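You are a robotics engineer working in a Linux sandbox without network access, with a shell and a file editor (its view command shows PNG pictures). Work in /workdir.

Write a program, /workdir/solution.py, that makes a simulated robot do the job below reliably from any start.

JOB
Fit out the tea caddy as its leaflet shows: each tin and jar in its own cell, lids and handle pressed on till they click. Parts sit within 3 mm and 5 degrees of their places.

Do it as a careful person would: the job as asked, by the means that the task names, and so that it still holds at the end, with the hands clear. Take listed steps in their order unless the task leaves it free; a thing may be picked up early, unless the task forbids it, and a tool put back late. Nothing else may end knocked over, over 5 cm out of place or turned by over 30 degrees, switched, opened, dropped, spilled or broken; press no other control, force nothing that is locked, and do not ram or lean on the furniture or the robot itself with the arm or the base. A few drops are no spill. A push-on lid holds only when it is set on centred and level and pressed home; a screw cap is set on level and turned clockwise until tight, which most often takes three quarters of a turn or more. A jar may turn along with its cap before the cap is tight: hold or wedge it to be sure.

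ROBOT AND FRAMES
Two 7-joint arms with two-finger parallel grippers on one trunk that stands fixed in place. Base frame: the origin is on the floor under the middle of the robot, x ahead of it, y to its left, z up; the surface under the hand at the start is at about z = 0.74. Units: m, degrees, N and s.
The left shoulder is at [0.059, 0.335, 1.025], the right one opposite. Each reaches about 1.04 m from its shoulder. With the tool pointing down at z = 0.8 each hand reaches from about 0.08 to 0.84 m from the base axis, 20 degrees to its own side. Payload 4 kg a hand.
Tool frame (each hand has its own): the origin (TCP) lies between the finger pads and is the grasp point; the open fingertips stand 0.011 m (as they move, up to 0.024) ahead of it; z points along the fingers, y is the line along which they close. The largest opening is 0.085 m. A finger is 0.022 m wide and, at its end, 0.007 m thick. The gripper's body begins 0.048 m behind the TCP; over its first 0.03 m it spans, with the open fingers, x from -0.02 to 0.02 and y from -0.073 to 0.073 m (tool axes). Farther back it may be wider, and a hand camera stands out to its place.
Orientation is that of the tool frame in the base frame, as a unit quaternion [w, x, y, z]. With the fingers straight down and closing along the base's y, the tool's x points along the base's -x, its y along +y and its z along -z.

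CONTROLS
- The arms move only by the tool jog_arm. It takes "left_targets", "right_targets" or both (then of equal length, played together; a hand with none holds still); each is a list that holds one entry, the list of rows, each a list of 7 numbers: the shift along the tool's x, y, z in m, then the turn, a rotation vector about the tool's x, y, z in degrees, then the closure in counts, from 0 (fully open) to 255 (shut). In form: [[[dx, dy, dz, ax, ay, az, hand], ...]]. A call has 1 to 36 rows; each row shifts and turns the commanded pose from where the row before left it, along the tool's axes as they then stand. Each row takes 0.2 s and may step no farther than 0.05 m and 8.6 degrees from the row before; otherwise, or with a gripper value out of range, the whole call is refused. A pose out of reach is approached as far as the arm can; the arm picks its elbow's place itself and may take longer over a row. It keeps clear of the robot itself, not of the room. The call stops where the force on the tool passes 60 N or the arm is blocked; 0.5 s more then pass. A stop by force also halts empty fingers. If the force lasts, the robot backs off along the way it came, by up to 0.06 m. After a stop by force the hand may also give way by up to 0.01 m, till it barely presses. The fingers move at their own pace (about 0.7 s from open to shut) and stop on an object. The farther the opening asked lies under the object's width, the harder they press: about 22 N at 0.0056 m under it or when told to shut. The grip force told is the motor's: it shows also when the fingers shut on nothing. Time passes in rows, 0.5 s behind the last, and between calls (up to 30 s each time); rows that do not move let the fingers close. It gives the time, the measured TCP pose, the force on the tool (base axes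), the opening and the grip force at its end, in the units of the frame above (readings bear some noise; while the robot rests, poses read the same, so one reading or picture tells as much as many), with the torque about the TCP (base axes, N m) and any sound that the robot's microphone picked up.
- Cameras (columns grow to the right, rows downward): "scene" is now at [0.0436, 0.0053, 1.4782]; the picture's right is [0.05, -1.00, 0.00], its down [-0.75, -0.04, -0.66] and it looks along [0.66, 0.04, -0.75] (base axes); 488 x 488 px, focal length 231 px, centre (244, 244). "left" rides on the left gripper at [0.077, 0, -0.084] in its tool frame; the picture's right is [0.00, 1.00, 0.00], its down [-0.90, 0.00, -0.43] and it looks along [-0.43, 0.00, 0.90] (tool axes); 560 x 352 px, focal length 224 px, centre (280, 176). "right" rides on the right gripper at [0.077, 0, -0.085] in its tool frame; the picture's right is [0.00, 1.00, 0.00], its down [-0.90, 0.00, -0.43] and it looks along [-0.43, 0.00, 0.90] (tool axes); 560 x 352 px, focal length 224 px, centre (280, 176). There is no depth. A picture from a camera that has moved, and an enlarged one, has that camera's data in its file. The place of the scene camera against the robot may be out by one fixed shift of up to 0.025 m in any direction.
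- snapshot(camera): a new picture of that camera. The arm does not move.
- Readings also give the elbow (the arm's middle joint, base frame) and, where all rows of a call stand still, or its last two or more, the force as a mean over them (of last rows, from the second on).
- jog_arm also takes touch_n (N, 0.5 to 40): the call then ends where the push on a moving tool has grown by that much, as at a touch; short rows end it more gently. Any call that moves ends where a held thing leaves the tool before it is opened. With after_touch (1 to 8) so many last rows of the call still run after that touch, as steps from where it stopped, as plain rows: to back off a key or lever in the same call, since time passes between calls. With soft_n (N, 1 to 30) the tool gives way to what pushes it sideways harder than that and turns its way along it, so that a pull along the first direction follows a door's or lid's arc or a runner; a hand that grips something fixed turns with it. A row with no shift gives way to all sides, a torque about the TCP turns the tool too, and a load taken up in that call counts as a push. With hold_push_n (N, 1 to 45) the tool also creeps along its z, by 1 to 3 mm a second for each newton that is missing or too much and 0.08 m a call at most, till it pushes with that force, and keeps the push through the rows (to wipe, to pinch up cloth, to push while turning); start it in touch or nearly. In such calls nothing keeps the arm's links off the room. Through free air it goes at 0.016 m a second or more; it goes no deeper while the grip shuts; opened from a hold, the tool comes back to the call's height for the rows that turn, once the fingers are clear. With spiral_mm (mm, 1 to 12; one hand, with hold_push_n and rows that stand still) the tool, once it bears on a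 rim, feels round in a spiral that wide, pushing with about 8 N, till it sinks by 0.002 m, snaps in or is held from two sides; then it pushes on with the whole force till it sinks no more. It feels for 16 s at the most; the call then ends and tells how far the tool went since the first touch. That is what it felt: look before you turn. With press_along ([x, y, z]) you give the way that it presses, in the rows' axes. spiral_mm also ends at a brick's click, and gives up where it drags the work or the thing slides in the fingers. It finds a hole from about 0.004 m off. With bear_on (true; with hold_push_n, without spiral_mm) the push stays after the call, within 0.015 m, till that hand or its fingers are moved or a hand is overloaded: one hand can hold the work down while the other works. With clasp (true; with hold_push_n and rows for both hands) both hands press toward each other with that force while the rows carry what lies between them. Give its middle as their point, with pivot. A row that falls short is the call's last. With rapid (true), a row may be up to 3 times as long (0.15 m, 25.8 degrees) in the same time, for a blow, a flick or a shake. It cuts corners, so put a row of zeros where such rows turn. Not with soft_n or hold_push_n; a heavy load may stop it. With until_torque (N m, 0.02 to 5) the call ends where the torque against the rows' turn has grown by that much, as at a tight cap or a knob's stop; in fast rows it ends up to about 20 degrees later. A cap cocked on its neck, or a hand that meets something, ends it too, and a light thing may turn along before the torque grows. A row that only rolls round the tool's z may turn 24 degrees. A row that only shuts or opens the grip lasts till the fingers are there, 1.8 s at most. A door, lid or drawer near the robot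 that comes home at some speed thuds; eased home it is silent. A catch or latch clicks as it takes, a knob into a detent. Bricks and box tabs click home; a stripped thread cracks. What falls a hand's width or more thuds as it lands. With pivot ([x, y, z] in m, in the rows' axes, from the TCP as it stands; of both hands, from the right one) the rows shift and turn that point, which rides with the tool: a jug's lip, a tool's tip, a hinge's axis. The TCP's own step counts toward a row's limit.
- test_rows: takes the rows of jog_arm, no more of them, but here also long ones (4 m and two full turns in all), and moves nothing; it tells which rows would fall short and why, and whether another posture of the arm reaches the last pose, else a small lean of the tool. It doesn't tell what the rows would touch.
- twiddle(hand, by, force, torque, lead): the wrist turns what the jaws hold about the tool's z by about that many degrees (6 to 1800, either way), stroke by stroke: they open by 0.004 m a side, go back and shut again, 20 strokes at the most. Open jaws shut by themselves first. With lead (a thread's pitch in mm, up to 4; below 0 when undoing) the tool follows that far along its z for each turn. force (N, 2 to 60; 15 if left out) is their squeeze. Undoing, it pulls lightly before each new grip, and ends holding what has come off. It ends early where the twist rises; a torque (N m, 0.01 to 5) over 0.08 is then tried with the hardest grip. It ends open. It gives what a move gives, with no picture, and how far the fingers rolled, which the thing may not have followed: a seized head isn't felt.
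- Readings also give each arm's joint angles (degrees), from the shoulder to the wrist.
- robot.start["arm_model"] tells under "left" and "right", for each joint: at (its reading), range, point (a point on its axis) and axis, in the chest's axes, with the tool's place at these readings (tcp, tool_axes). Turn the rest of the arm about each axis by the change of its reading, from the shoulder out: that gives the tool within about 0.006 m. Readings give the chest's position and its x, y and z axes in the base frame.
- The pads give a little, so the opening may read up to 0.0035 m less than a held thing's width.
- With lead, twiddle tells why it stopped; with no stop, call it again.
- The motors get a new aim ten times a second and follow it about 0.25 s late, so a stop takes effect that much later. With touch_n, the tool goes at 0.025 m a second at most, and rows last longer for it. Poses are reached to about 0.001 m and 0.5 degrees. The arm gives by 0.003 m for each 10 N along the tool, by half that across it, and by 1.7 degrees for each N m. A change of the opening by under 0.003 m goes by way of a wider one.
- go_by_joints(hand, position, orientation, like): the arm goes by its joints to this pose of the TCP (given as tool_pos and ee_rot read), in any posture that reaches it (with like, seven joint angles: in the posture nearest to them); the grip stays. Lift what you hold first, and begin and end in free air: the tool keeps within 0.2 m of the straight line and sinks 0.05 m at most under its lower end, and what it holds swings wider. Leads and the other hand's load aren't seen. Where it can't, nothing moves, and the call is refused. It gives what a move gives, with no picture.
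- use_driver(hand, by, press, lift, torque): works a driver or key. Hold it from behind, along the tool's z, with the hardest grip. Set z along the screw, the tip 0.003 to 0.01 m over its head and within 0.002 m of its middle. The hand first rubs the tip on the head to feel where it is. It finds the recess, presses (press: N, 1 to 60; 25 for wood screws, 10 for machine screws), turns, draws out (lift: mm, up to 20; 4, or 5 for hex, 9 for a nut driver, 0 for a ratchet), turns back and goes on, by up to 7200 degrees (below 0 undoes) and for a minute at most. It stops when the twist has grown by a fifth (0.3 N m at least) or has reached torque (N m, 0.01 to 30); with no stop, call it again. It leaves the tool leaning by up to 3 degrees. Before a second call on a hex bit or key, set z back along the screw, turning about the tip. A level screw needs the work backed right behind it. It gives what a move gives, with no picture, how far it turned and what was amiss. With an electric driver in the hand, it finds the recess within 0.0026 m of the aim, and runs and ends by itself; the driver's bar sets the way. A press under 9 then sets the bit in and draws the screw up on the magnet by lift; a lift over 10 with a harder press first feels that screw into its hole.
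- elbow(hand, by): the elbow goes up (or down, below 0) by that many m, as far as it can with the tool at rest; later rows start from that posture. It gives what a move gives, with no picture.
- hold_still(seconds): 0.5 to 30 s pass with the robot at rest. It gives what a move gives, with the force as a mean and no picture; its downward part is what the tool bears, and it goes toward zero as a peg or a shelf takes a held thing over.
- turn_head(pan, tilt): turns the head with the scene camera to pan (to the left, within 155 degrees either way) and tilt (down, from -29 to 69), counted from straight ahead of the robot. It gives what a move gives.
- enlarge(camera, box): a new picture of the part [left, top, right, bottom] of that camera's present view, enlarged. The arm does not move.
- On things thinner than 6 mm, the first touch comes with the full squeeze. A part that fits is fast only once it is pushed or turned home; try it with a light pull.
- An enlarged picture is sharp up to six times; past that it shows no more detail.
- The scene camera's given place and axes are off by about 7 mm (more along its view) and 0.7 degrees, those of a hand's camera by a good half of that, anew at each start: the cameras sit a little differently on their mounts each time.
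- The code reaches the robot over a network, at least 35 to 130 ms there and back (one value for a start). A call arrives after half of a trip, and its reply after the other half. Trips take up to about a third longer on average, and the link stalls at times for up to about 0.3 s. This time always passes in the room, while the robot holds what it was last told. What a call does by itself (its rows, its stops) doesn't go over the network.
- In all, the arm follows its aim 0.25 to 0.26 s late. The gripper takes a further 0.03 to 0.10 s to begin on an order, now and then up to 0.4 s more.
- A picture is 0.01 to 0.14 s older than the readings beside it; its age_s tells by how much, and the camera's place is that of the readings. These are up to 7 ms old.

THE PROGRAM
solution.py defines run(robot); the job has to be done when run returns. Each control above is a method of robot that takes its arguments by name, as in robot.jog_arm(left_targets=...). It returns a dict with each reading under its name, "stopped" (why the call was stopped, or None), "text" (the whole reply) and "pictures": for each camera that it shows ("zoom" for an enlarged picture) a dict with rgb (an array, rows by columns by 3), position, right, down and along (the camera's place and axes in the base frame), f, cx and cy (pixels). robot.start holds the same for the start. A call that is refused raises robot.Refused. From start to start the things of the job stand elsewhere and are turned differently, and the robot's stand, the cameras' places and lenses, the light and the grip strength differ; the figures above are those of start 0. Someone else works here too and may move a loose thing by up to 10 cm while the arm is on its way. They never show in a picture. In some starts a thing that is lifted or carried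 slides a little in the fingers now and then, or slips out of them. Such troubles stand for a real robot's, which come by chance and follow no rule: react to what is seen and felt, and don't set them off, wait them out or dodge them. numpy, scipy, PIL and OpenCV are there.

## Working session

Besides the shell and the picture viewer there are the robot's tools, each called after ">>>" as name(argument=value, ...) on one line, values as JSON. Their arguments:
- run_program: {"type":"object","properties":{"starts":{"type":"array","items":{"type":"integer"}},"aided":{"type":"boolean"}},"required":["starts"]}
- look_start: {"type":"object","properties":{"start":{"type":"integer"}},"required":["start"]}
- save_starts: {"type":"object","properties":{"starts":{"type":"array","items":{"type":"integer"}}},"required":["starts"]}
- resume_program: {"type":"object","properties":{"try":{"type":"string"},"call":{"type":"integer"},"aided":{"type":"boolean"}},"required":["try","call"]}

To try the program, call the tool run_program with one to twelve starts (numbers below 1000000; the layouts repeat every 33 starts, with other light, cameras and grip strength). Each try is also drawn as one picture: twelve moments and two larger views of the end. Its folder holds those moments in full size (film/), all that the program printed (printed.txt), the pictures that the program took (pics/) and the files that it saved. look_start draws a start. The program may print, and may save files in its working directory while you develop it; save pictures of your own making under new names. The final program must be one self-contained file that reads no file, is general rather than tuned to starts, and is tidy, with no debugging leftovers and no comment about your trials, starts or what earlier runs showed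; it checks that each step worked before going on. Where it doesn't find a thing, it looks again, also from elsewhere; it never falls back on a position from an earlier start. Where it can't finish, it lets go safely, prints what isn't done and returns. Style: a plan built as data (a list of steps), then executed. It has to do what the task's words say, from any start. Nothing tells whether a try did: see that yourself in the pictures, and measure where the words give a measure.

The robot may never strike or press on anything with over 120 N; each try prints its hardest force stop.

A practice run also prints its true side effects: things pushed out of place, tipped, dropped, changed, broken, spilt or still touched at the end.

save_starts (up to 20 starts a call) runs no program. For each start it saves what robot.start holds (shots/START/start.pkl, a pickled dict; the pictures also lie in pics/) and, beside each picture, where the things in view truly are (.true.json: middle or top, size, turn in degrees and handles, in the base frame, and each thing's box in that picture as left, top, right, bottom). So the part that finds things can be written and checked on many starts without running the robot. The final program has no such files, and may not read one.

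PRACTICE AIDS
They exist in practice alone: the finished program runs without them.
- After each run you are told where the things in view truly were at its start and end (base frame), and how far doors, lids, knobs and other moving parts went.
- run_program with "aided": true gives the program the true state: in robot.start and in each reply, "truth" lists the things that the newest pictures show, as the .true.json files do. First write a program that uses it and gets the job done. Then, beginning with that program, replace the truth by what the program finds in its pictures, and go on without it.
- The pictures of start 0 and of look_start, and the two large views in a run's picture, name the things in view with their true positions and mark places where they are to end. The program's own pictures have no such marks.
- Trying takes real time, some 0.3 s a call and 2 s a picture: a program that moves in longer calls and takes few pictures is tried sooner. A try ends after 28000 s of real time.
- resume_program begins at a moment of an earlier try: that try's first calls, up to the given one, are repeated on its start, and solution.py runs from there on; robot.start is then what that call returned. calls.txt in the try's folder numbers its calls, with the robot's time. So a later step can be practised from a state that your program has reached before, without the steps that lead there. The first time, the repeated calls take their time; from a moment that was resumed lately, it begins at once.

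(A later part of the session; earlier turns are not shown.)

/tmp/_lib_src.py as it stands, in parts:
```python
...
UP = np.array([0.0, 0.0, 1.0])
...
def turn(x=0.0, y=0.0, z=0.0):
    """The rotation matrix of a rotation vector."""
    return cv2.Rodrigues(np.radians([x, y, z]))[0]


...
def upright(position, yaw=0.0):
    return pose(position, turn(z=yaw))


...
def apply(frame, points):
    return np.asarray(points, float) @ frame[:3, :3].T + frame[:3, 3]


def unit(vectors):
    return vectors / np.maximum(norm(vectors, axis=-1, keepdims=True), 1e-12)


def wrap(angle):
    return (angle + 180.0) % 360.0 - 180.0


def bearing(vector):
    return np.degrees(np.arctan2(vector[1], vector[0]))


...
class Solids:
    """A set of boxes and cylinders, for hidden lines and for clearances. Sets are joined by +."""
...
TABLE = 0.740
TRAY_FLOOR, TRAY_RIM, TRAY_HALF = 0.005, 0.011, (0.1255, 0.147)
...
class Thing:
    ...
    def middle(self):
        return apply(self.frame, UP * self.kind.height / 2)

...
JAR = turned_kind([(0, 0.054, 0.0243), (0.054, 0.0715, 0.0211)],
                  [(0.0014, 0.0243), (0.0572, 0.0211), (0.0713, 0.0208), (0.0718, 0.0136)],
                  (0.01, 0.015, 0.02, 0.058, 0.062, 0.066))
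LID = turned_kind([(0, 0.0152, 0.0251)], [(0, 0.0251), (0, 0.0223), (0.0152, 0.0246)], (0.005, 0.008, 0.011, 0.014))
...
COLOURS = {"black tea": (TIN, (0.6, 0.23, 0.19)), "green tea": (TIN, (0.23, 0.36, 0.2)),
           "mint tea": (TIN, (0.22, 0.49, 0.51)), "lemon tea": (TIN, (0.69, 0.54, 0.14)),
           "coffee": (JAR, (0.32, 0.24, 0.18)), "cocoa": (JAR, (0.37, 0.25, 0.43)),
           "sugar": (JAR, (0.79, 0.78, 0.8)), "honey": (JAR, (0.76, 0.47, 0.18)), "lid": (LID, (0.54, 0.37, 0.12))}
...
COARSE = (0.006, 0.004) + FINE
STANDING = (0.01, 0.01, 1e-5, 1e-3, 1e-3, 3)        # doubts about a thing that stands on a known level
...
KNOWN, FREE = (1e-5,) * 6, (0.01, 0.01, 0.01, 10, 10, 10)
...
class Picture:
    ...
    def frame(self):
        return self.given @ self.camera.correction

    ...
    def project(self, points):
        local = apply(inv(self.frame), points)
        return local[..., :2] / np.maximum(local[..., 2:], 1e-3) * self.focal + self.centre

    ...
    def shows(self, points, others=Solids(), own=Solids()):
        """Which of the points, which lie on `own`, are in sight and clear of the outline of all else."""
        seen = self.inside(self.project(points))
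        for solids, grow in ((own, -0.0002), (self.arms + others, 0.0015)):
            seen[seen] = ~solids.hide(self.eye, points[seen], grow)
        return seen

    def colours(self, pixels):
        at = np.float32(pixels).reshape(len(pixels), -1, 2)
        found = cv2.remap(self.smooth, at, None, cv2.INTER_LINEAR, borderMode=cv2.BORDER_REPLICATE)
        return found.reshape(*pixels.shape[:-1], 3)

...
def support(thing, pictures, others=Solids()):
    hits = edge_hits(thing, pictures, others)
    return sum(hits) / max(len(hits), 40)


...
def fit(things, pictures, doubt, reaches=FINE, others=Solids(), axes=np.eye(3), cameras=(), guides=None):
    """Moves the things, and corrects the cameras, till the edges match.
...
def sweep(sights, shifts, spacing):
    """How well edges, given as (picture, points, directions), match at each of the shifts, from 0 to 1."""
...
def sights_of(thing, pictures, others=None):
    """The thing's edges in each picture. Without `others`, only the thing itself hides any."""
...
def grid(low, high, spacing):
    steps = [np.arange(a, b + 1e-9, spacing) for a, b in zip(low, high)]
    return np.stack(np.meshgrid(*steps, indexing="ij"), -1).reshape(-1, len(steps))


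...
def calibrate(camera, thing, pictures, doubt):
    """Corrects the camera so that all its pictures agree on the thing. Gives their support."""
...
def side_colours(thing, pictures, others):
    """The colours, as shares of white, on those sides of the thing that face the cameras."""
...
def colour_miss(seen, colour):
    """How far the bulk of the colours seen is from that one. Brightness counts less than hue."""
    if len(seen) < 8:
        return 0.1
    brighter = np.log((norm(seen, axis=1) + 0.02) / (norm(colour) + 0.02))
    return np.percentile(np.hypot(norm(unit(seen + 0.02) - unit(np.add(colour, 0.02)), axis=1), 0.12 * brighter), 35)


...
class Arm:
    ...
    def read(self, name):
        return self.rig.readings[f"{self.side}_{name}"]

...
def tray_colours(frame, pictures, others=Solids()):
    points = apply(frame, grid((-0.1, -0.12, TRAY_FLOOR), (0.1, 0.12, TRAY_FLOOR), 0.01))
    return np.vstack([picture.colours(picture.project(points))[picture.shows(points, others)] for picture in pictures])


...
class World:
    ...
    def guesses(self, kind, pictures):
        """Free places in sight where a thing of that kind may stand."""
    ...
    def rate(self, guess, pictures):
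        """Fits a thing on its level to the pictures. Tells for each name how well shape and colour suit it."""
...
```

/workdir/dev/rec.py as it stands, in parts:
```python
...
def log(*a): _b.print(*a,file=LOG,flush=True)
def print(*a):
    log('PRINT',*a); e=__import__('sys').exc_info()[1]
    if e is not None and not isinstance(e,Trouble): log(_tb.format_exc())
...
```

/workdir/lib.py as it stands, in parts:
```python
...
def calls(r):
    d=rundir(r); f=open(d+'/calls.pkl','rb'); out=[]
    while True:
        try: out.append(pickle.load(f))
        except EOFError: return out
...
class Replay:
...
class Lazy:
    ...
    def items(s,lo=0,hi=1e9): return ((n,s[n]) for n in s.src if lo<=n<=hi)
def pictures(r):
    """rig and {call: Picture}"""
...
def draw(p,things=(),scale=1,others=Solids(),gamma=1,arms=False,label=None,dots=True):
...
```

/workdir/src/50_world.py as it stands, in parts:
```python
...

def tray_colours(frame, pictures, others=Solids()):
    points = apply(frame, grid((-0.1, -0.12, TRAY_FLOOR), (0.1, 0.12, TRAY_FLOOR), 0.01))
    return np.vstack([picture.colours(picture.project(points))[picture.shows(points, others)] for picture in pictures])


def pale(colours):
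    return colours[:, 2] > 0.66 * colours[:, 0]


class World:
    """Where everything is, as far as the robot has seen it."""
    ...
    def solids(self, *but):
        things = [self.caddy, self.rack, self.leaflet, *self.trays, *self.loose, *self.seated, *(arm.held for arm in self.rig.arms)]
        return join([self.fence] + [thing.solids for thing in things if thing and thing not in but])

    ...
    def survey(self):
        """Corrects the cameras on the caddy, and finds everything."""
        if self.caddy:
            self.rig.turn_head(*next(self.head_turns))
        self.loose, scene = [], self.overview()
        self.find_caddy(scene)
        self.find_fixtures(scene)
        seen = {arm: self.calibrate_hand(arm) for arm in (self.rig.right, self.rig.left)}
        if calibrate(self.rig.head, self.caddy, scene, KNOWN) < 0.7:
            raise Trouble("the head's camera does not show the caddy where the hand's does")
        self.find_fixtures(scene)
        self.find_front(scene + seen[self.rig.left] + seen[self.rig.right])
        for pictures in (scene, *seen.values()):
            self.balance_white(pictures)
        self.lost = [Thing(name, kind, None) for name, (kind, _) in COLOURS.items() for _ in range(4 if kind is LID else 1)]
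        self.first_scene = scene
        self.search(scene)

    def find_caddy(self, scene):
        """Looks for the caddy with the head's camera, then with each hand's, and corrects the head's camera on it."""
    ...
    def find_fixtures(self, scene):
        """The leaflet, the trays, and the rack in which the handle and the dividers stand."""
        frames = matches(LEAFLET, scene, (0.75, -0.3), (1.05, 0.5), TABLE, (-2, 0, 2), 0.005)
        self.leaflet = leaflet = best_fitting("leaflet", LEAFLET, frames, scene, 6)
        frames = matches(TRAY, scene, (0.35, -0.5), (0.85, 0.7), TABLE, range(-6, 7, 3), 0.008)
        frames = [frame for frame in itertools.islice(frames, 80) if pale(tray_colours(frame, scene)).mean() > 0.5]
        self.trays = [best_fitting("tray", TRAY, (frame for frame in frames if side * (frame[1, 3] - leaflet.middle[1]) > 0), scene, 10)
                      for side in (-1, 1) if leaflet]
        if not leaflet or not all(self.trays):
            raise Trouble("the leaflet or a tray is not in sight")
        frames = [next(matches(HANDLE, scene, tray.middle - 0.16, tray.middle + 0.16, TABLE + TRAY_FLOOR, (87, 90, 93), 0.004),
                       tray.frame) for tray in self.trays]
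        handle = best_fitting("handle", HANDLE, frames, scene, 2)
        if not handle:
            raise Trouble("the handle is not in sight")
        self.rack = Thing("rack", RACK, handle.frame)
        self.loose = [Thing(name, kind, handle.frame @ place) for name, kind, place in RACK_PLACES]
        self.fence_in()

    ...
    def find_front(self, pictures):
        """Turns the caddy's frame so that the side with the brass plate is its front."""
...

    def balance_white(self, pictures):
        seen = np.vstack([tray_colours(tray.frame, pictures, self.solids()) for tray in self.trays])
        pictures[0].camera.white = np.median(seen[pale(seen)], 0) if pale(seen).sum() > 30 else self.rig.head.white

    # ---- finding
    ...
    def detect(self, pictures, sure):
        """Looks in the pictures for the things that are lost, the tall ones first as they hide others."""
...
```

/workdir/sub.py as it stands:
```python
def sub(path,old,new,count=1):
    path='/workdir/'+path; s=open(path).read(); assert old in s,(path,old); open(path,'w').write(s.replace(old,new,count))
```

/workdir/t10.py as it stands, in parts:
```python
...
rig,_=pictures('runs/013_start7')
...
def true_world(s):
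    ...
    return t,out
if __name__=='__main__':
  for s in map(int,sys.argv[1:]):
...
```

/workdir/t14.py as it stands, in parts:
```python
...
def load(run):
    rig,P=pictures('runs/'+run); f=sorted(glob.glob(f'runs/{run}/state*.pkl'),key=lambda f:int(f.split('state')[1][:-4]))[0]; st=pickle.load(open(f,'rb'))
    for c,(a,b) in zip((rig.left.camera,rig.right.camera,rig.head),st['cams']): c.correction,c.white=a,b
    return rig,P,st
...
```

View /workdir/v/a.png

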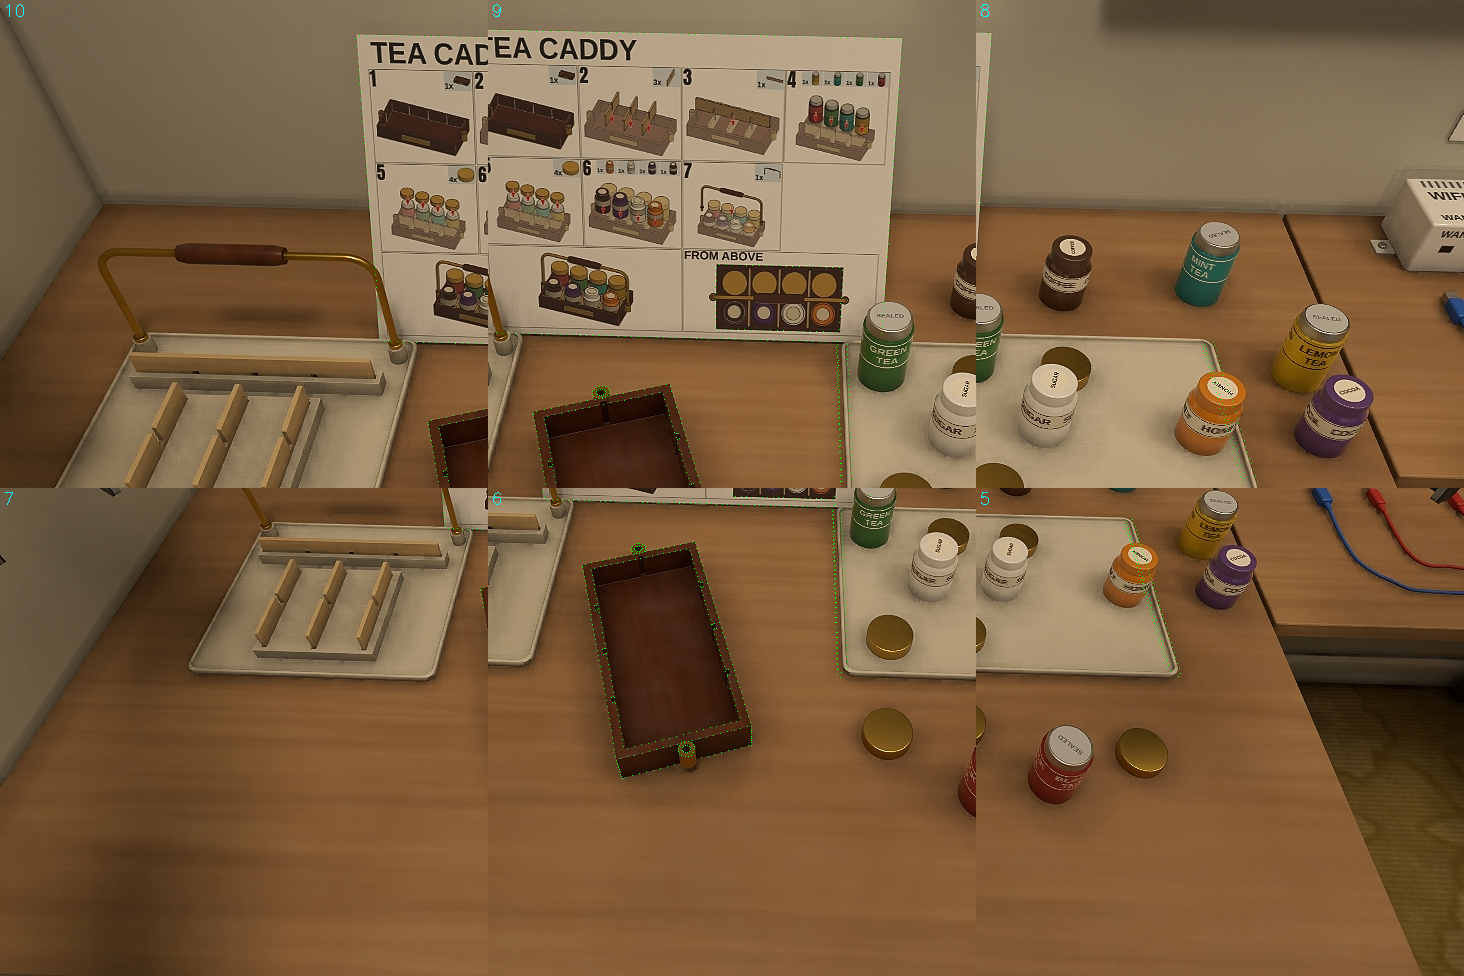

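```bash
cd /workdir; ls runs | sed 's/_start.*//' | uniq -c | tr '\n' ' '; cat > t52.py <<'E'
from t10 import *
import re
seen=set()
for d in sorted(glob.glob('runs/02*_start*')+glob.glob('runs/01[3-9]_start*')):
    s=int(d.split('start')[1])
    if s in seen or not os.path.exists(d+'/calls.pkl'): continue
    try:
        rig_,P=pictures(d); ns=list(P)[:6]
        if ns[0]>8 or any(P[n].camera is not rig_.head for n in ns): continue
    except Exception as e: continue
    seen.add(s); scene=[P[n] for n in ns]; w=true_world(s)
    r=lambda c:np.median(c[:,2]/c[:,0])
    tr=[tray_colours(t.frame,scene) for t in w.trays]
    pts=grid((.3,-.4,TABLE),(.5,.5,TABLE),.02); tb=np.vstack([p.colours(p.project(pts))[p.shows(pts)] for p in scene])
    print(s,'tray %.2f %.2f table %.2f  rel %.2f %.2f'%(r(tr[0]),r(tr[1]),r(tb),r(tr[0])/r(tb),r(tr[1])/r(tb)),np.median(tr[0],0),np.median(tb,0))
E
python t52.py 2>&1 | grep -v mismatch > /tmp/pale.txt; wc -l /tmp/pale.txt; sort -k3 -n /tmp/pale.txt | sed -n '1,6p;$p'; sort -k6 -n /tmp/pale.txt | sed -n '1p' ;  sort -k6 -n /tmp/pale.txt | tail -3; sort -k8 -n /tmp/pale.txt | sed -n '1,3p;$p'; sort -k9 -n /tmp/pale.txt | sed -n '1,3p;$p'
```

```text
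      1 002       1 004       1 005       1 006       1 007       1 008       1 009       1 010       1 011       1 012      12 013       1 014       4 015       6 016       6 017       8 018      12 019      12 020      10 021      10 022      10 023       1 024      10 025      10 026 89 /tmp/pale.txt
103 tray 0.64 0.67 table 0.38  rel 1.67 1.74 [138.8324 119.1262  87.4497] [129.7909  87.8671  49.3566]
45 tray 0.66 0.70 table 0.40  rel 1.65 1.73 [146.8892 127.0264  93.0328] [128.2707  88.7734  51.994 ]
107 tray 0.67 0.72 table 0.42  rel 1.59 1.71 [152.5415 133.3523 101.6561] [156.688  109.8248  66.306 ]
57 tray 0.68 0.72 table 0.41  rel 1.65 1.74 [127.8326 113.0707  85.1101] [118.3732  83.942   48.7741]
98 tray 0.69 0.73 table 0.43  rel 1.60 1.70 [110.5651  95.5347  73.3863] [124.8695  88.8825  53.5298]
17 tray 0.70 0.74 table 0.43  rel 1.63 1.71 [151.4077 135.744  103.4497] [143.5946 102.7271  61.43  ]
65 tray 0.92 0.94 table 0.58  rel 1.59 1.63 [156.0559 155.603  142.0511] [153.5712 122.0379  88.6184]
103 tray 0.64 0.67 table 0.38  rel 1.67 1.74 [138.8324 119.1262  87.4497] [129.7909  87.8671  49.3566]
4 tray 0.87 0.90 table 0.54  rel 1.61 1.68 [125.3459 123.9134 107.8117] [116.8978  92.6081  62.6165]
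47 tray 0.88 0.90 table 0.54  rel 1.62 1.66 [151.3082 149.0318 131.0064] [142.2351 112.059   76.2422]
65 tray 0.92 0.94 table 0.58  rel 1.59 1.63 [156.0559 155.603  142.0511] [153.5712 122.0379  88.6184]
92 tray 0.78 0.87 table 0.52  rel 1.51 1.67 [107.9225  99.6631  80.2604] [142.83   110.7003  73.8083]
93 tray 0.74 0.79 table 0.47  rel 1.56 1.67 [174.2485 160.9741 125.7364] [182.0049 138.0491  86.107 ]
59 tray 0.83 0.88 table 0.52  rel 1.58 1.69 [123.9029 117.0177  99.8937] [130.9015 101.5324  68.1493]
77 tray 0.70 0.74 table 0.42  rel 1.67 1.75 [115.8362 101.8972  80.5807] [105.4213  73.9888  44.7589]
65 tray 0.92 0.94 table 0.58  rel 1.59 1.63 [156.0559 155.603  142.0511] [153.5712 122.0379  88.6184]
96 tray 0.79 0.82 table 0.50  rel 1.58 1.64 [154.7688 138.5016 116.4617] [163.6463 124.0247  81.2763]
9 tray 0.82 0.83 table 0.50  rel 1.63 1.65 [170.3967 163.325  138.2277] [157.6711 122.1604  79.1984]
77 tray 0.70 0.74 table 0.42  rel 1.67 1.75 [115.8362 101.8972  80.5807] [105.4213  73.9888  44.7589]
```

```bash
cd /workdir; nproc; python - <<'E'
from sub import sub
f='src/50_world.py'
sub(f,'''def tray_colours(frame, pictures, others=Solids()):
    points = apply(frame, grid((-0.1, -0.12, TRAY_FLOOR), (0.1, 0.12, TRAY_FLOOR), 0.01))
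    return np.vstack([picture.colours(picture.project(points))[picture.shows(points, others)] for picture in pictures])


def pale(colours):
    return colours[:, 2] > 0.66 * colours[:, 0]
''','''def colours_at(points, pictures, others=Solids()):
    return np.vstack([picture.colours(picture.project(points))[picture.shows(points, others)] for picture in pictures])


def tray_colours(frame, pictures, others=Solids()):
    return colours_at(apply(frame, grid((-0.1, -0.12, TRAY_FLOOR), (0.1, 0.12, TRAY_FLOOR), 0.01)), pictures, others)


def paleness(colours):
    return (colours[:, 2] + 1) / (colours[:, 0] + 1)


def least_white(scene):
    """The paleness above which something is white rather than wood, in the present light."""
    return 1.3 * np.median(paleness(colours_at(grid((0.25, -0.4, TABLE), (0.5, 0.5, TABLE), 0.02), scene)))
''')
sub(f,'''        frames = [frame for frame in itertools.islice(frames, 80) if pale(tray_colours(frame, scene)).mean() > 0.5]
''','''        white = least_white(scene)
        frames = [frame for frame in itertools.islice(frames, 80) if np.median(paleness(tray_colours(frame, scene))) > white]
''')
sub(f,'''            self.balance_white(pictures)
''','''            self.balance_white(pictures, least_white(scene))
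''')
sub(f,'''    def balance_white(self, pictures):
        seen = np.vstack([tray_colours(tray.frame, pictures, self.solids()) for tray in self.trays])
        pictures[0].camera.white = np.median(seen[pale(seen)], 0) if pale(seen).sum() > 30 else self.rig.head.white
''','''    def balance_white(self, pictures, least):
        seen = np.vstack([tray_colours(tray.frame, pictures, self.solids()) for tray in self.trays])
        seen = seen[paleness(seen) > least]
        pictures[0].camera.white = np.median(seen, 0) if len(seen) > 30 else self.rig.head.white
''')
E
cat > t53.py <<'E'
# whole first survey offline on recorded pictures (head + hand calibration views)
from t10 import *
from multiprocessing import Pool
cv2.setNumThreads(1)
def one(d):
    s=int(d.split('start')[1]); rig,P=pictures(d); ns=list(P)[:14]; rig.readings.update(Replay(d).start)
    scene=[P[n] for n in ns[:6]]; w=World(rig); w.park=lambda *a:None; T=true_world(s)
    hand={a:[P[n] for n in ns[6:] if P[n].camera is a.camera] for a in rig.arms}
    try:
        w.view=lambda *a:[]
        w.find_caddy(scene); w.find_fixtures(scene); out=[]
        full=all(len(v)==4 for v in hand.values())
        if full:
            out+=[round(calibrate(a.camera,w.caddy,hand[a],STANDING),2) for a in (rig.right,rig.left)]
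            out+=[round(calibrate(rig.head,w.caddy,scene,KNOWN),2)]; w.find_fixtures(scene); w.find_front(scene+hand[rig.left]+hand[rig.right])
        for p in (scene,*(hand.values() if full else ())): w.balance_white(p,least_white(scene))
        w.lost=[Thing(name, kind, None) for name, (kind, _) in COLOURS.items() for _ in range(4 if kind is LID else 1)]
        for _ in range(2): w.detect(scene,.64)
        bad=[(t.name,t.middle.round(3).tolist()) for t in w.loose if min(norm(t.middle-u.middle) for u in T.loose if u.name==t.name)>.006]
        bad=[b for b in bad if b[0]!='lid' or sum(u.name=='lid' for u in TW(s).loose)==4 or sum(x[0]=='lid' for x in bad)>1]
        tr=max(min(norm(t.middle-u.middle) for u in T.trays) for t in w.trays)
        pal=[round(float(paleness(a.camera.white[None])[0]/paleness(rig.head.white[None])[0]),2) for a in rig.arms]
        return f"{d[5:]} cal {out} caddy {norm(w.caddy.middle-T.caddy.middle)*1000:.1f} yaw {wrap(bearing(w.caddy.frame[:,0])-bearing(T.caddy.frame[:,0])):.1f} tray {tr*1000:.0f} sup {[round(support(t,scene,w.solids(t)),2) for t in w.trays]} pal {pal} lost {[t.name for t in w.lost]} bad {bad}".replace('np.float64','')
    except Exception as e: return f'{d} FAIL {e!r}'
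TW=true_world
if __name__=='__main__':
    seen={}
    for d in sorted(glob.glob('runs/019_*')+glob.glob('runs/02*_start*'),reverse=True):
        if os.path.exists(d+'/calls.pkl') and not d.startswith('runs/024'): seen.setdefault(int(d.split('start')[1]),d)
    ds=sys.argv[1:] or list(seen.values())
    with Pool(os.cpu_count()) as p:
        for r in p.imap(one,ds): print(r,flush=True)
E
time python t53.py runs/026_start103 runs/026_start100 runs/026_start107
```

```text
2
026_start103 cal [] caddy 6.5 yaw -0.4 tray 7 sup [(0.82), (0.72)] pal [1.49, 1.49] lost [] bad [('cocoa', [0.634, -0.442, 0.776]), ('honey', [0.63, -0.323, 0.781]), ('coffee', [0.828, -0.214, 0.776]), ('green tea', [0.715, -0.107, 0.786]), ('mint tea', [0.84, -0.367, 0.781]), ('lemon tea', [0.716, -0.441, 0.782]), ('sugar', [0.634, -0.172, 0.781]), ('black tea', [0.381, -0.197, 0.781]), ('lid', [0.44, -0.109, 0.748]), ('lid', [0.413, -0.295, 0.748]), ('lid', [0.555, -0.12, 0.753]), ('lid', [0.707, -0.202, 0.753])]
026_start100 cal [(0.9), (0.93), (0.95)] caddy 0.6 yaw 0.3 tray 6 sup [(0.87), (0.67)] pal [0.97, 1.04] lost ['sugar'] bad []
026_start107 cal [(0.94), (0.94), (0.95)] caddy 0.4 yaw -0.0 tray 3 sup [(0.81), (0.7)] pal [1.04, 1.01] lost [] bad []
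real	0m38.803s
user	1m4.446s
sys	0m0.205s
```

```bash
cd /workdir; (python t53.py > /tmp/t53.txt 2>&1 &); grep -v "^[0-9]" runs/026_start100/log.txt | grep -E "  D |EXAM" | cut -c1-60,400-700 | head; cat > t54.py <<'E'
from t10 import *
d='runs/026_start100'; rig,P=pictures(d); scene=[P[n] for n in list(P)[:6]]
cv2.imwrite('v/a.png',np.hstack([draw(p,[]) for p in scene[1::-1]]))
E
python t54.py
```

```text
   D detect [('black tea', [719.0, -162.0, 786.0], 0, ''), (('lid', [712.0, -372.0, 753.0], 0, ''), ('lid', [569.0, -163.0, 753.0], 0, '')] lost ['sugar'] cpu 12
   D detect [] lost ['sugar'] cpu 2
   D detect [] lost ['sugar'] cpu 3
   D detect [] lost ['sugar'] cpu 2
   D detect [] lost ['sugar'] cpu 3
   D detect [] lost ['sugar'] cpu 2
   D detect [] lost ['sugar'] cpu 3
   D detect [] lost ['sugar'] cpu 2
   D detect [] lost ['sugar'] cpu 3
   D detect [] lost ['sugar'] cpu 2
```

View /workdir/v/a.png

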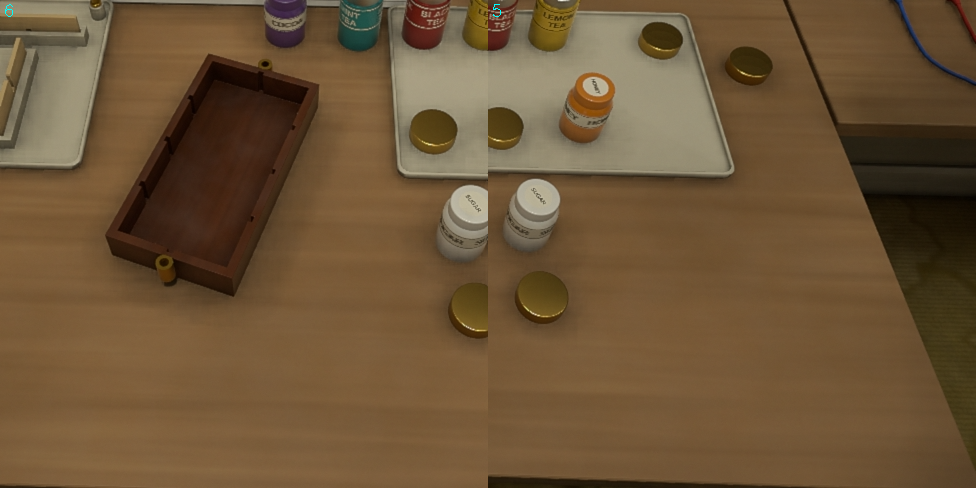

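```bash
cd /workdir; cat > t54.py <<'E'
from t10 import *
d='runs/026_start100'; rig,P=pictures(d); ns=list(P)[:14]; rig.readings.update(Replay(d).start)
scene=[P[n] for n in ns[:6]]; w=World(rig); w.park=lambda *a:None
hand={a:[P[n] for n in ns[6:] if P[n].camera is a.camera] for a in rig.arms}
w.find_caddy(scene); w.find_fixtures(scene)
[calibrate(a.camera,w.caddy,hand[a],STANDING) for a in (rig.right,rig.left)]; calibrate(rig.head,w.caddy,scene,KNOWN); w.find_fixtures(scene)
w.balance_white(scene,least_white(scene))
w.lost=[Thing(name, kind, None) for name, (kind, _) in COLOURS.items() for _ in range(4 if kind is LID else 1)]
w.detect(scene,.64); print([t.name for t in w.lost])
for k,g in enumerate(itertools.islice(w.guesses(JAR,scene),36)):
    m=g.middle; r=w.rate(g,scene)
    if k<3 or norm(m[:2]-[.441,-.181])<.03: print(k,m,g.middle,{a:round(b,2) for a,b in r.items()},support(g,scene,w.solids()),np.median(side_colours(g,scene,w.solids()),0))
g=Thing('sugar',JAR,upright((.441,-.181,.74))); print(w.rate(g,scene),g.middle,support(g,scene,w.solids())); c=side_colours(g,scene,w.solids()); print(np.percentile(c,[10,50,90],axis=0),colour_miss(c,COLOURS['sugar'][1]))
cv2.imwrite('v/a.png',draw(scene[0],[g],3)[450:1050,:600])
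E
python t54.py
```

```text
['sugar']
0 [ 0.5773 -0.2554  0.7808] [ 0.5773 -0.2554  0.7808] {} 0.19696969696969696 [0.7491 0.4774 0.2171]
1 [ 0.8193 -0.2274  0.7757] [ 0.8193 -0.2274  0.7757] {} 0.31746031746031744 [0.3323 0.2367 0.1882]
2 [0.7213 0.0006 0.7757] [0.7213 0.0006 0.7757] {} 0.0 [nan nan nan]
4 [ 0.4473 -0.1834  0.7757] [ 0.4475 -0.1838  0.7758] {'coffee': np.float64(0.2), 'cocoa': np.float64(0.23), 'sugar': np.float64(0.47), 'honey': np.float64(-0.07)} 0.44081632653061226 [0.7861 0.7597 0.7784]
11 [ 0.4333 -0.1774  0.7757] [ 0.4328 -0.1778  0.7757] {'coffee': np.float64(0.28), 'cocoa': np.float64(0.21), 'sugar': np.float64(0.44), 'honey': np.float64(0.0)} 0.4267241379310345 [0.701  0.6703 0.6748]
20 [ 0.4493 -0.1854  0.7757] [ 0.449  -0.1844  0.7758] {'coffee': np.float64(0.24), 'cocoa': np.float64(0.24), 'sugar': np.float64(0.47), 'honey': np.float64(-0.03)} 0.4678111587982833 [0.7941 0.7611 0.7793]
{'coffee': np.float64(0.44000961700295704), 'cocoa': np.float64(0.46755216940920746), 'sugar': np.float64(0.7131795451321095), 'honey': np.float64(0.16919338282739127)} [ 0.4411 -0.1812  0.7757] 0.6746031746031746
[[0.6029 0.5627 0.5626]
 [0.7202 0.6902 0.7028]
 [0.7992 0.792  0.8293]] 0.016479714977742508
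numpy/_core/fromnumeric.py:3860: RuntimeWarning: Mean of empty slice.
  return _methods._mean(a, axis=axis, dtype=dtype,
numpy/_core/_methods.py:136: RuntimeWarning: invalid value encountered in divide
  ret = um.true_divide(
```

View /workdir/v/a.png

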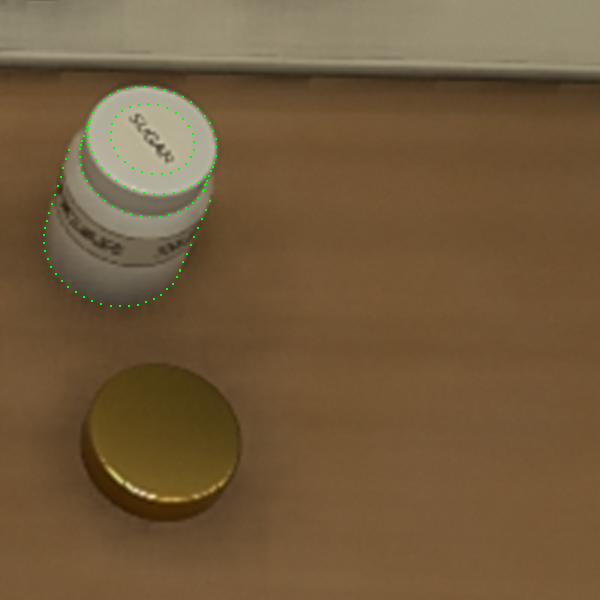

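```bash
cd /workdir; cat >> t54.py <<'E'
o=w.solids()
for x,y in ((.4473,-.1834),(.4333,-.1774),(.4493,-.1854)):
    for R in (COARSE,(.008,.005,.003,.002,.001),(.01,.006,.003,.001)):
        g=Thing('sugar',JAR,upright((x,y,.74))); fit([g],scene,STANDING,R,o); print(R,g.middle,support(g,scene,o))
g=Thing('sugar',JAR,upright((.441,-.181,.74))); sh=grid((-.008,0,0),(.008,0,0),.001); sh[:,1]=-.4*sh[:,0]
for sp in (.002,.004): print(sweep(sights_of(g,scene,o),sh,sp).round(2))
E
python t54.py 2>/dev/null | tail -11; sleep 420; cat /tmp/t53.txt | cut -c1-190
```

```text
(0.006, 0.004, 0.003, 0.002, 0.001, 0.0007) [ 0.449  -0.1844  0.7758] 0.4713656387665198
(0.008, 0.005, 0.003, 0.002, 0.001) [ 0.449  -0.1844  0.7758] 0.4476987447698745
(0.01, 0.006, 0.003, 0.001) [ 0.449  -0.1844  0.7758] 0.5048076923076923
(0.006, 0.004, 0.003, 0.002, 0.001, 0.0007) [ 0.4328 -0.1778  0.7757] 0.42231075697211157
(0.008, 0.005, 0.003, 0.002, 0.001) [ 0.4328 -0.1778  0.7757] 0.42412451361867703
(0.01, 0.006, 0.003, 0.001) [ 0.4333 -0.1775  0.7757] 0.3968871595330739
(0.006, 0.004, 0.003, 0.002, 0.001, 0.0007) [ 0.449  -0.1844  0.7758] 0.4608695652173913
(0.008, 0.005, 0.003, 0.002, 0.001) [ 0.449  -0.1844  0.7758] 0.4724770642201835
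(0.01, 0.006, 0.003, 0.001) [ 0.449  -0.1844  0.7758] 0.4533898305084746
[0.51 0.51 0.49 0.45 0.43 0.46 0.53 0.6  0.63 0.64 0.64 0.63 0.64 0.69 0.71 0.71 0.7 ]
[0.63 0.64 0.64 0.64 0.64 0.65 0.67 0.69 0.71 0.73 0.75 0.77 0.78 0.79 0.79 0.79 0.78]
026_start99 cal [(0.9), (0.93), (0.98)] caddy 0.3 yaw -0.6 tray 4 sup [(0.77), (0.75)] pal [1.0, 1.05] lost [] bad []
026_start98 cal [(0.93), (0.94), (0.98)] caddy 0.5 yaw -0.2 tray 4 sup [(0.8), (0.76)] pal [1.01, 1.0] lost [] bad []
026_start107 cal [(0.94), (0.94), (0.95)] caddy 0.4 yaw -0.0 tray 3 sup [(0.81), (0.7)] pal [1.04, 1.01] lost [] bad []
026_start106 cal [(0.91), (0.9), (0.97)] caddy 0.6 yaw -0.1 tray 1 sup [(0.75), (0.69)] pal [0.98, 1.03] lost [] bad []
026_start105 cal [(0.92), (0.91), (0.93)] caddy 0.7 yaw -0.1 tray 2 sup [(0.86), (0.71)] pal [1.09, 1.04] lost [] bad []
026_start104 cal [(0.93), (0.89), (0.96)] caddy 0.9 yaw -0.2 tray 10 sup [(0.66), (0.79)] pal [1.04, 1.02] lost [] bad []
026_start103 cal [] caddy 6.5 yaw -0.4 tray 7 sup [(0.82), (0.72)] pal [1.49, 1.49] lost [] bad [('cocoa', [0.634, -0.442, 0.776]), ('honey', [0.63, -0.323, 0.781]), ('coffee', [0.828, -0.21
026_start102 cal [(0.91), (0.92), (0.96)] caddy 0.3 yaw -0.5 tray 2 sup [(0.78), (0.75)] pal [0.88, 0.88] lost [] bad []
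026_start101 cal [(0.88), (0.9), (0.98)] caddy 0.9 yaw -0.4 tray 3 sup [(0.78), (0.76)] pal [0.93, 0.88] lost [] bad []
026_start100 cal [(0.9), (0.93), (0.95)] caddy 0.6 yaw 0.3 tray 6 sup [(0.87), (0.67)] pal [0.97, 1.04] lost ['sugar'] bad []
025_start97 cal [(0.91), (0.95), (0.98)] caddy 0.7 yaw -0.5 tray 2 sup [(0.86), (0.78)] pal [1.04, 1.08] lost [] bad []
025_start96 cal [(0.93), (0.96), (0.96)] caddy 1.0 yaw -0.6 tray 2 sup [(0.78), (0.76)] pal [1.15, 1.07] lost [] bad []
025_start95 cal [(0.93), (0.92), (0.95)] caddy 0.2 yaw -0.1 tray 1 sup [(0.83), (0.67)] pal [0.94, 0.96] lost [] bad []
025_start94 cal [(0.89), (0.9), (0.94)] caddy 0.7 yaw 0.2 tray 3 sup [(0.83), (0.78)] pal [0.96, 0.99] lost [] bad []
025_start93 cal [(0.95), (0.93), (0.96)] caddy 0.3 yaw -0.2 tray 2 sup [(0.92), (0.72)] pal [0.98, 0.91] lost [] bad []
025_start92 cal [(0.9), (0.94), (0.95)] caddy 0.8 yaw 0.2 tray 3 sup [(0.85), (0.71)] pal [0.93, 0.96] lost [] bad []
025_start91 cal [(0.91), (0.91), (0.95)] caddy 0.1 yaw 0.0 tray 3 sup [(0.78), (0.77)] pal [1.0, 1.01] lost [] bad []
025_start90 cal [(0.88), (0.91), (0.95)] caddy 0.8 yaw -0.1 tray 2 sup [(0.77), (0.7)] pal [1.01, 0.95] lost ['sugar'] bad []
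025_start89 cal [(0.94), (0.92), (0.94)] caddy 1.2 yaw 0.1 tray 2 sup [(0.83), (0.71)] pal [1.03, 1.06] lost ['sugar'] bad []
025_start88 cal [(0.92), (0.87), (0.93)] caddy 1.0 yaw -0.5 tray 1 sup [(0.77), (0.7)] pal [0.98, 0.97] lost [] bad []
023_start87 cal [(0.92), (0.94), (0.96)] caddy 0.0 yaw -0.5 tray 2 sup [(0.79), (0.8)] pal [0.99, 0.94] lost [] bad []
023_start86 cal [(0.9), (0.92), (0.97)] caddy 0.5 yaw 0.1 tray 3 sup [(0.7), (0.82)] pal [0.84, 0.89] lost [] bad []
023_start85 cal [(0.92), (0.93), (0.94)] caddy 0.4 yaw 0.0 tray 2 sup [(0.75), (0.67)] pal [0.95, 0.98] lost [] bad []
023_start84 cal [(0.93), (0.91), (0.99)] caddy 1.0 yaw -0.0 tray 1 sup [(0.75), (0.67)] pal [1.05, 1.11] lost ['sugar'] bad []
023_start83 cal [(0.92), (0.9), (0.96)] caddy 0.8 yaw -0.0 tray 1 sup [(0.89), (0.75)] pal [1.04, 1.04] lost [] bad []
023_start82 cal [(0.95), (0.95), (0.97)] caddy 0.4 yaw -0.4 tray 2 sup [(0.74), (0.56)] pal [0.92, 0.96] lost [] bad []
023_start81 cal [(0.88), (0.92), (0.95)] caddy 0.4 yaw 0.3 tray 1 sup [(0.86), (0.76)] pal [1.0, 1.01] lost ['sugar'] bad []
023_start80 cal [(0.92), (0.93), (0.98)] caddy 0.4 yaw 0.4 tray 3 sup [(0.75), (0.7)] pal [0.97, 0.98] lost [] bad []
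023_start79 cal [(0.93), (0.92), (0.95)] caddy 0.2 yaw -0.0 tray 2 sup [(0.85), (0.71)] pal [1.01, 1.05] lost [] bad []
023_start78 cal [(0.92), (0.91), (0.97)] caddy 0.7 yaw -0.5 tray 3 sup [(0.81), (0.7)] pal [0.9, 1.01] lost [] bad []
022_start77 cal [(0.91), (0.95), (0.9)] caddy 0.8 yaw -0.1 tray 2 sup [(0.77), (0.68)] pal [1.05, 0.98] lost [] bad []
022_start76 cal [(0.88), (0.87), (0.96)] caddy 1.0 yaw 0.2 tray 2 sup [(0.78), (0.78)] pal [1.01, 0.86] lost [] bad []
022_start75 cal [(0.94), (0.93), (0.98)] caddy 1.1 yaw -0.4 tray 2 sup [(0.89), (0.73)] pal [0.91, 1.01] lost [] bad []
022_start74 cal [(0.91), (0.91), (0.97)] caddy 0.1 yaw -0.2 tray 2 sup [(0.78), (0.63)] pal [1.1, 1.03] lost [] bad []
022_start73 cal [(0.93), (0.93), (0.96)] caddy 0.5 yaw -0.1 tray 2 sup [(0.74), (0.67)] pal [1.0, 0.97] lost [] bad []
022_start72 cal [(0.87), (0.89), (0.94)] caddy 0.9 yaw -0.3 tray 3 sup [(0.83), (0.76)] pal [0.99, 1.02] lost [] bad []
022_start71 cal [(0.9), (0.91), (0.97)] caddy 0.4 yaw 0.0 tray 2 sup [(0.81), (0.74)] pal [1.04, 0.99] lost [] bad []
022_start70 cal [(0.94), (0.9), (0.98)] caddy 0.8 yaw -0.3 tray 3 sup [(0.87), (0.72)] pal [1.02, 0.98] lost [] bad []
022_start69 cal [(0.91), (0.95), (0.98)] caddy 0.6 yaw -0.6 tray 3 sup [(0.84), (0.7)] pal [0.93, 1.01] lost [] bad []
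022_start64 cal [(0.91), (0.93), (0.98)] caddy 0.3 yaw -0.7 tray 3 sup [(0.78), (0.78)] pal [0.99, 1.03] lost [] bad []
021_start68 cal [(0.94), (0.93), (0.98)] caddy 0.9 yaw -0.4 tray 3 sup [(0.76), (0.76)] pal [1.03, 0.94] lost [] bad []
```

```bash
cd /workdir; tail -n +42 /tmp/t53.txt | grep -v "lost \[\] bad \[\]" | cut -c1-190; for r in 023_start81 023_start84 025_start89 025_start90; do echo $r; awk '/== STEP/{exit} /  D /{print}' runs/$r/log.txt | sed -e "s/.*\(('sugar'[^)]*)\).*lost/\1 lost/" -e 's/.*\] lost/lost/' | cut -c1-120| uniq -c; done; cat >> t54.py <<'E'
print(sweep(sights_of(g,scene,o),sh,.0005).round(2))
p=scene[0]; g=Thing('sugar',JAR,upright((.441,-.181,.74))); fit([g],scene,STANDING)
e=unit((p.eye-g.middle)*(1,1,0)); zs=np.arange(.016,.052,.0005)
print(np.round(np.mean([p.colours(p.project(g.frame[:3,3]+turn(z=a)@e*.0243+zs[:,None]*UP)).mean(1) for a in range(-40,41,5)],0)).astype(int))
E
python t54.py 2>/dev/null | tail -4
```

```text
021_start67 cal [(0.95), (0.9), (0.97)] caddy 0.9 yaw 0.4 tray 1 sup [(0.69), (0.7)] pal [1.12, 1.06] lost ['sugar'] bad []
021_start66 cal [] caddy 24.0 yaw 179.1 tray 23 sup [(0.82), (0.67)] pal [1.27, 1.27] lost [] bad [('handle', [0.761, 0.422, 0.817]), ('long divider', [0.72, 0.422, 0.766]), ('short divider'
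023_start81
      1 lost ['sugar'] cpu 12
      1 lost ['sugar'] cpu 3
      2 lost ['sugar'] cpu 0
      1 ('sugar', [475.0, 34.0, 776.0], 0, 'err [ 1.6 -0.1 -0.3] yaw 0.0 lean 0.0/0') lost [] cpu 3
023_start84
      1 lost ['sugar'] cpu 11
      1 lost ['sugar'] cpu 3
      2 lost ['sugar'] cpu 0
      1 ('sugar', [353.0, -431.0, 776.0], 0, 'err [-1.5  2.2 -0.3] yaw 0.0 lean 0.0/0') lost [] cpu 3
025_start89
      1 lost ['sugar'] cpu 11
      1 lost ['sugar'] cpu 3
      3 lost ['sugar'] cpu 0
      1 lost ['sugar'] cpu 3
      1 lost ['sugar'] cpu 0
      1 ('sugar', [414.0, -109.0, 776.0], 0, 'err [-1.   0.1 -0.2] yaw 0.0 lean 0.0/0') lost [] cpu 3
025_start90
      1 lost ['sugar'] cpu 10
      1 lost ['sugar'] cpu 3
      3 lost ['sugar'] cpu 0
      1 ('sugar', [715.0, -13.0, 776.0], 0, 'err [ 0.1  0.9 -0.2] yaw 0.0 lean 0.0/0') lost [] cpu 4
[0.63 0.64 0.64 0.64 0.64 0.65 0.67 0.69 0.71 0.73 0.75 0.77 0.78 0.79 0.79 0.79 0.78]
[0.38 0.35 0.28 0.25 0.26 0.28 0.32 0.49 0.55 0.55 0.48 0.42 0.44 0.51 0.6  0.63 0.59]
[ 89  90  91  92  93  94  94  95  96  97  98  99  99 100 101 102 103 103 104 104 104 103 102 100  97  95  92  90  88  88  89  90  91  92  92  92  91  89  87  84  82  80
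  78  78  77  77  77  78  79  81  82  84  87  89  91  93  94  95  96  96  96  97  98 101 105 109 113 118 122 125 127 129]
```

```bash
cd /workdir; tail -n +44 /tmp/t53.txt | grep -v "lost \[\] bad \[\]" | cut -c1-190; wc -l /tmp/t53.txt; cat > t55.py <<'E'
from t10 import *
ims=[]
for d in ('runs/022_start70','runs/022_start73'):
    rig,P=pictures(d); L=open(d+'/log.txt').read().split('\n')
    import re
    for name in ('coffee','cocoa','sugar','honey'):
        k=next(i for i,l in enumerate(L) if l.startswith('== STEP') and name in l); call=int(L[k].split('call ')[1].split()[0])
        st=pickle.load(open(f'{d}/state{call}.pkl','rb'))
        for c,(a,b) in zip((rig.left.camera,rig.right.camera,rig.head),st['cams']): c.correction,c.white=a,b
        t=next(x for x in st['world']['loose'] if x[1]==name); g=Thing(name,JAR,t[3])
        ps=[P[n] for n in [n for n in P if n>call][:2]]; fit([g],ps,STANDING); p=ps[0]
        e=unit((p.eye-g.middle)*(1,1,0)); zs=np.arange(.06,0,-.00025); A=np.arange(-80,80,.8)
        X=np.array([g.frame[:3,3]+turn(z=a)@e*.0243+zs[:,None]*UP for a in A]).transpose(1,0,2)
        im=np.uint8(p.colours(p.project(X))[:,:,::-1]).copy()
        for z in range(0,60,10): im[min(239,int((60-z)*4)),:8]=(0,255,0)
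        ims.append(im)
cv2.imwrite('v/a.png',np.vstack([np.hstack(ims[:4]),np.hstack(ims[4:])]))
E
python t55.py
```

```text
47 /tmp/t53.txt
```

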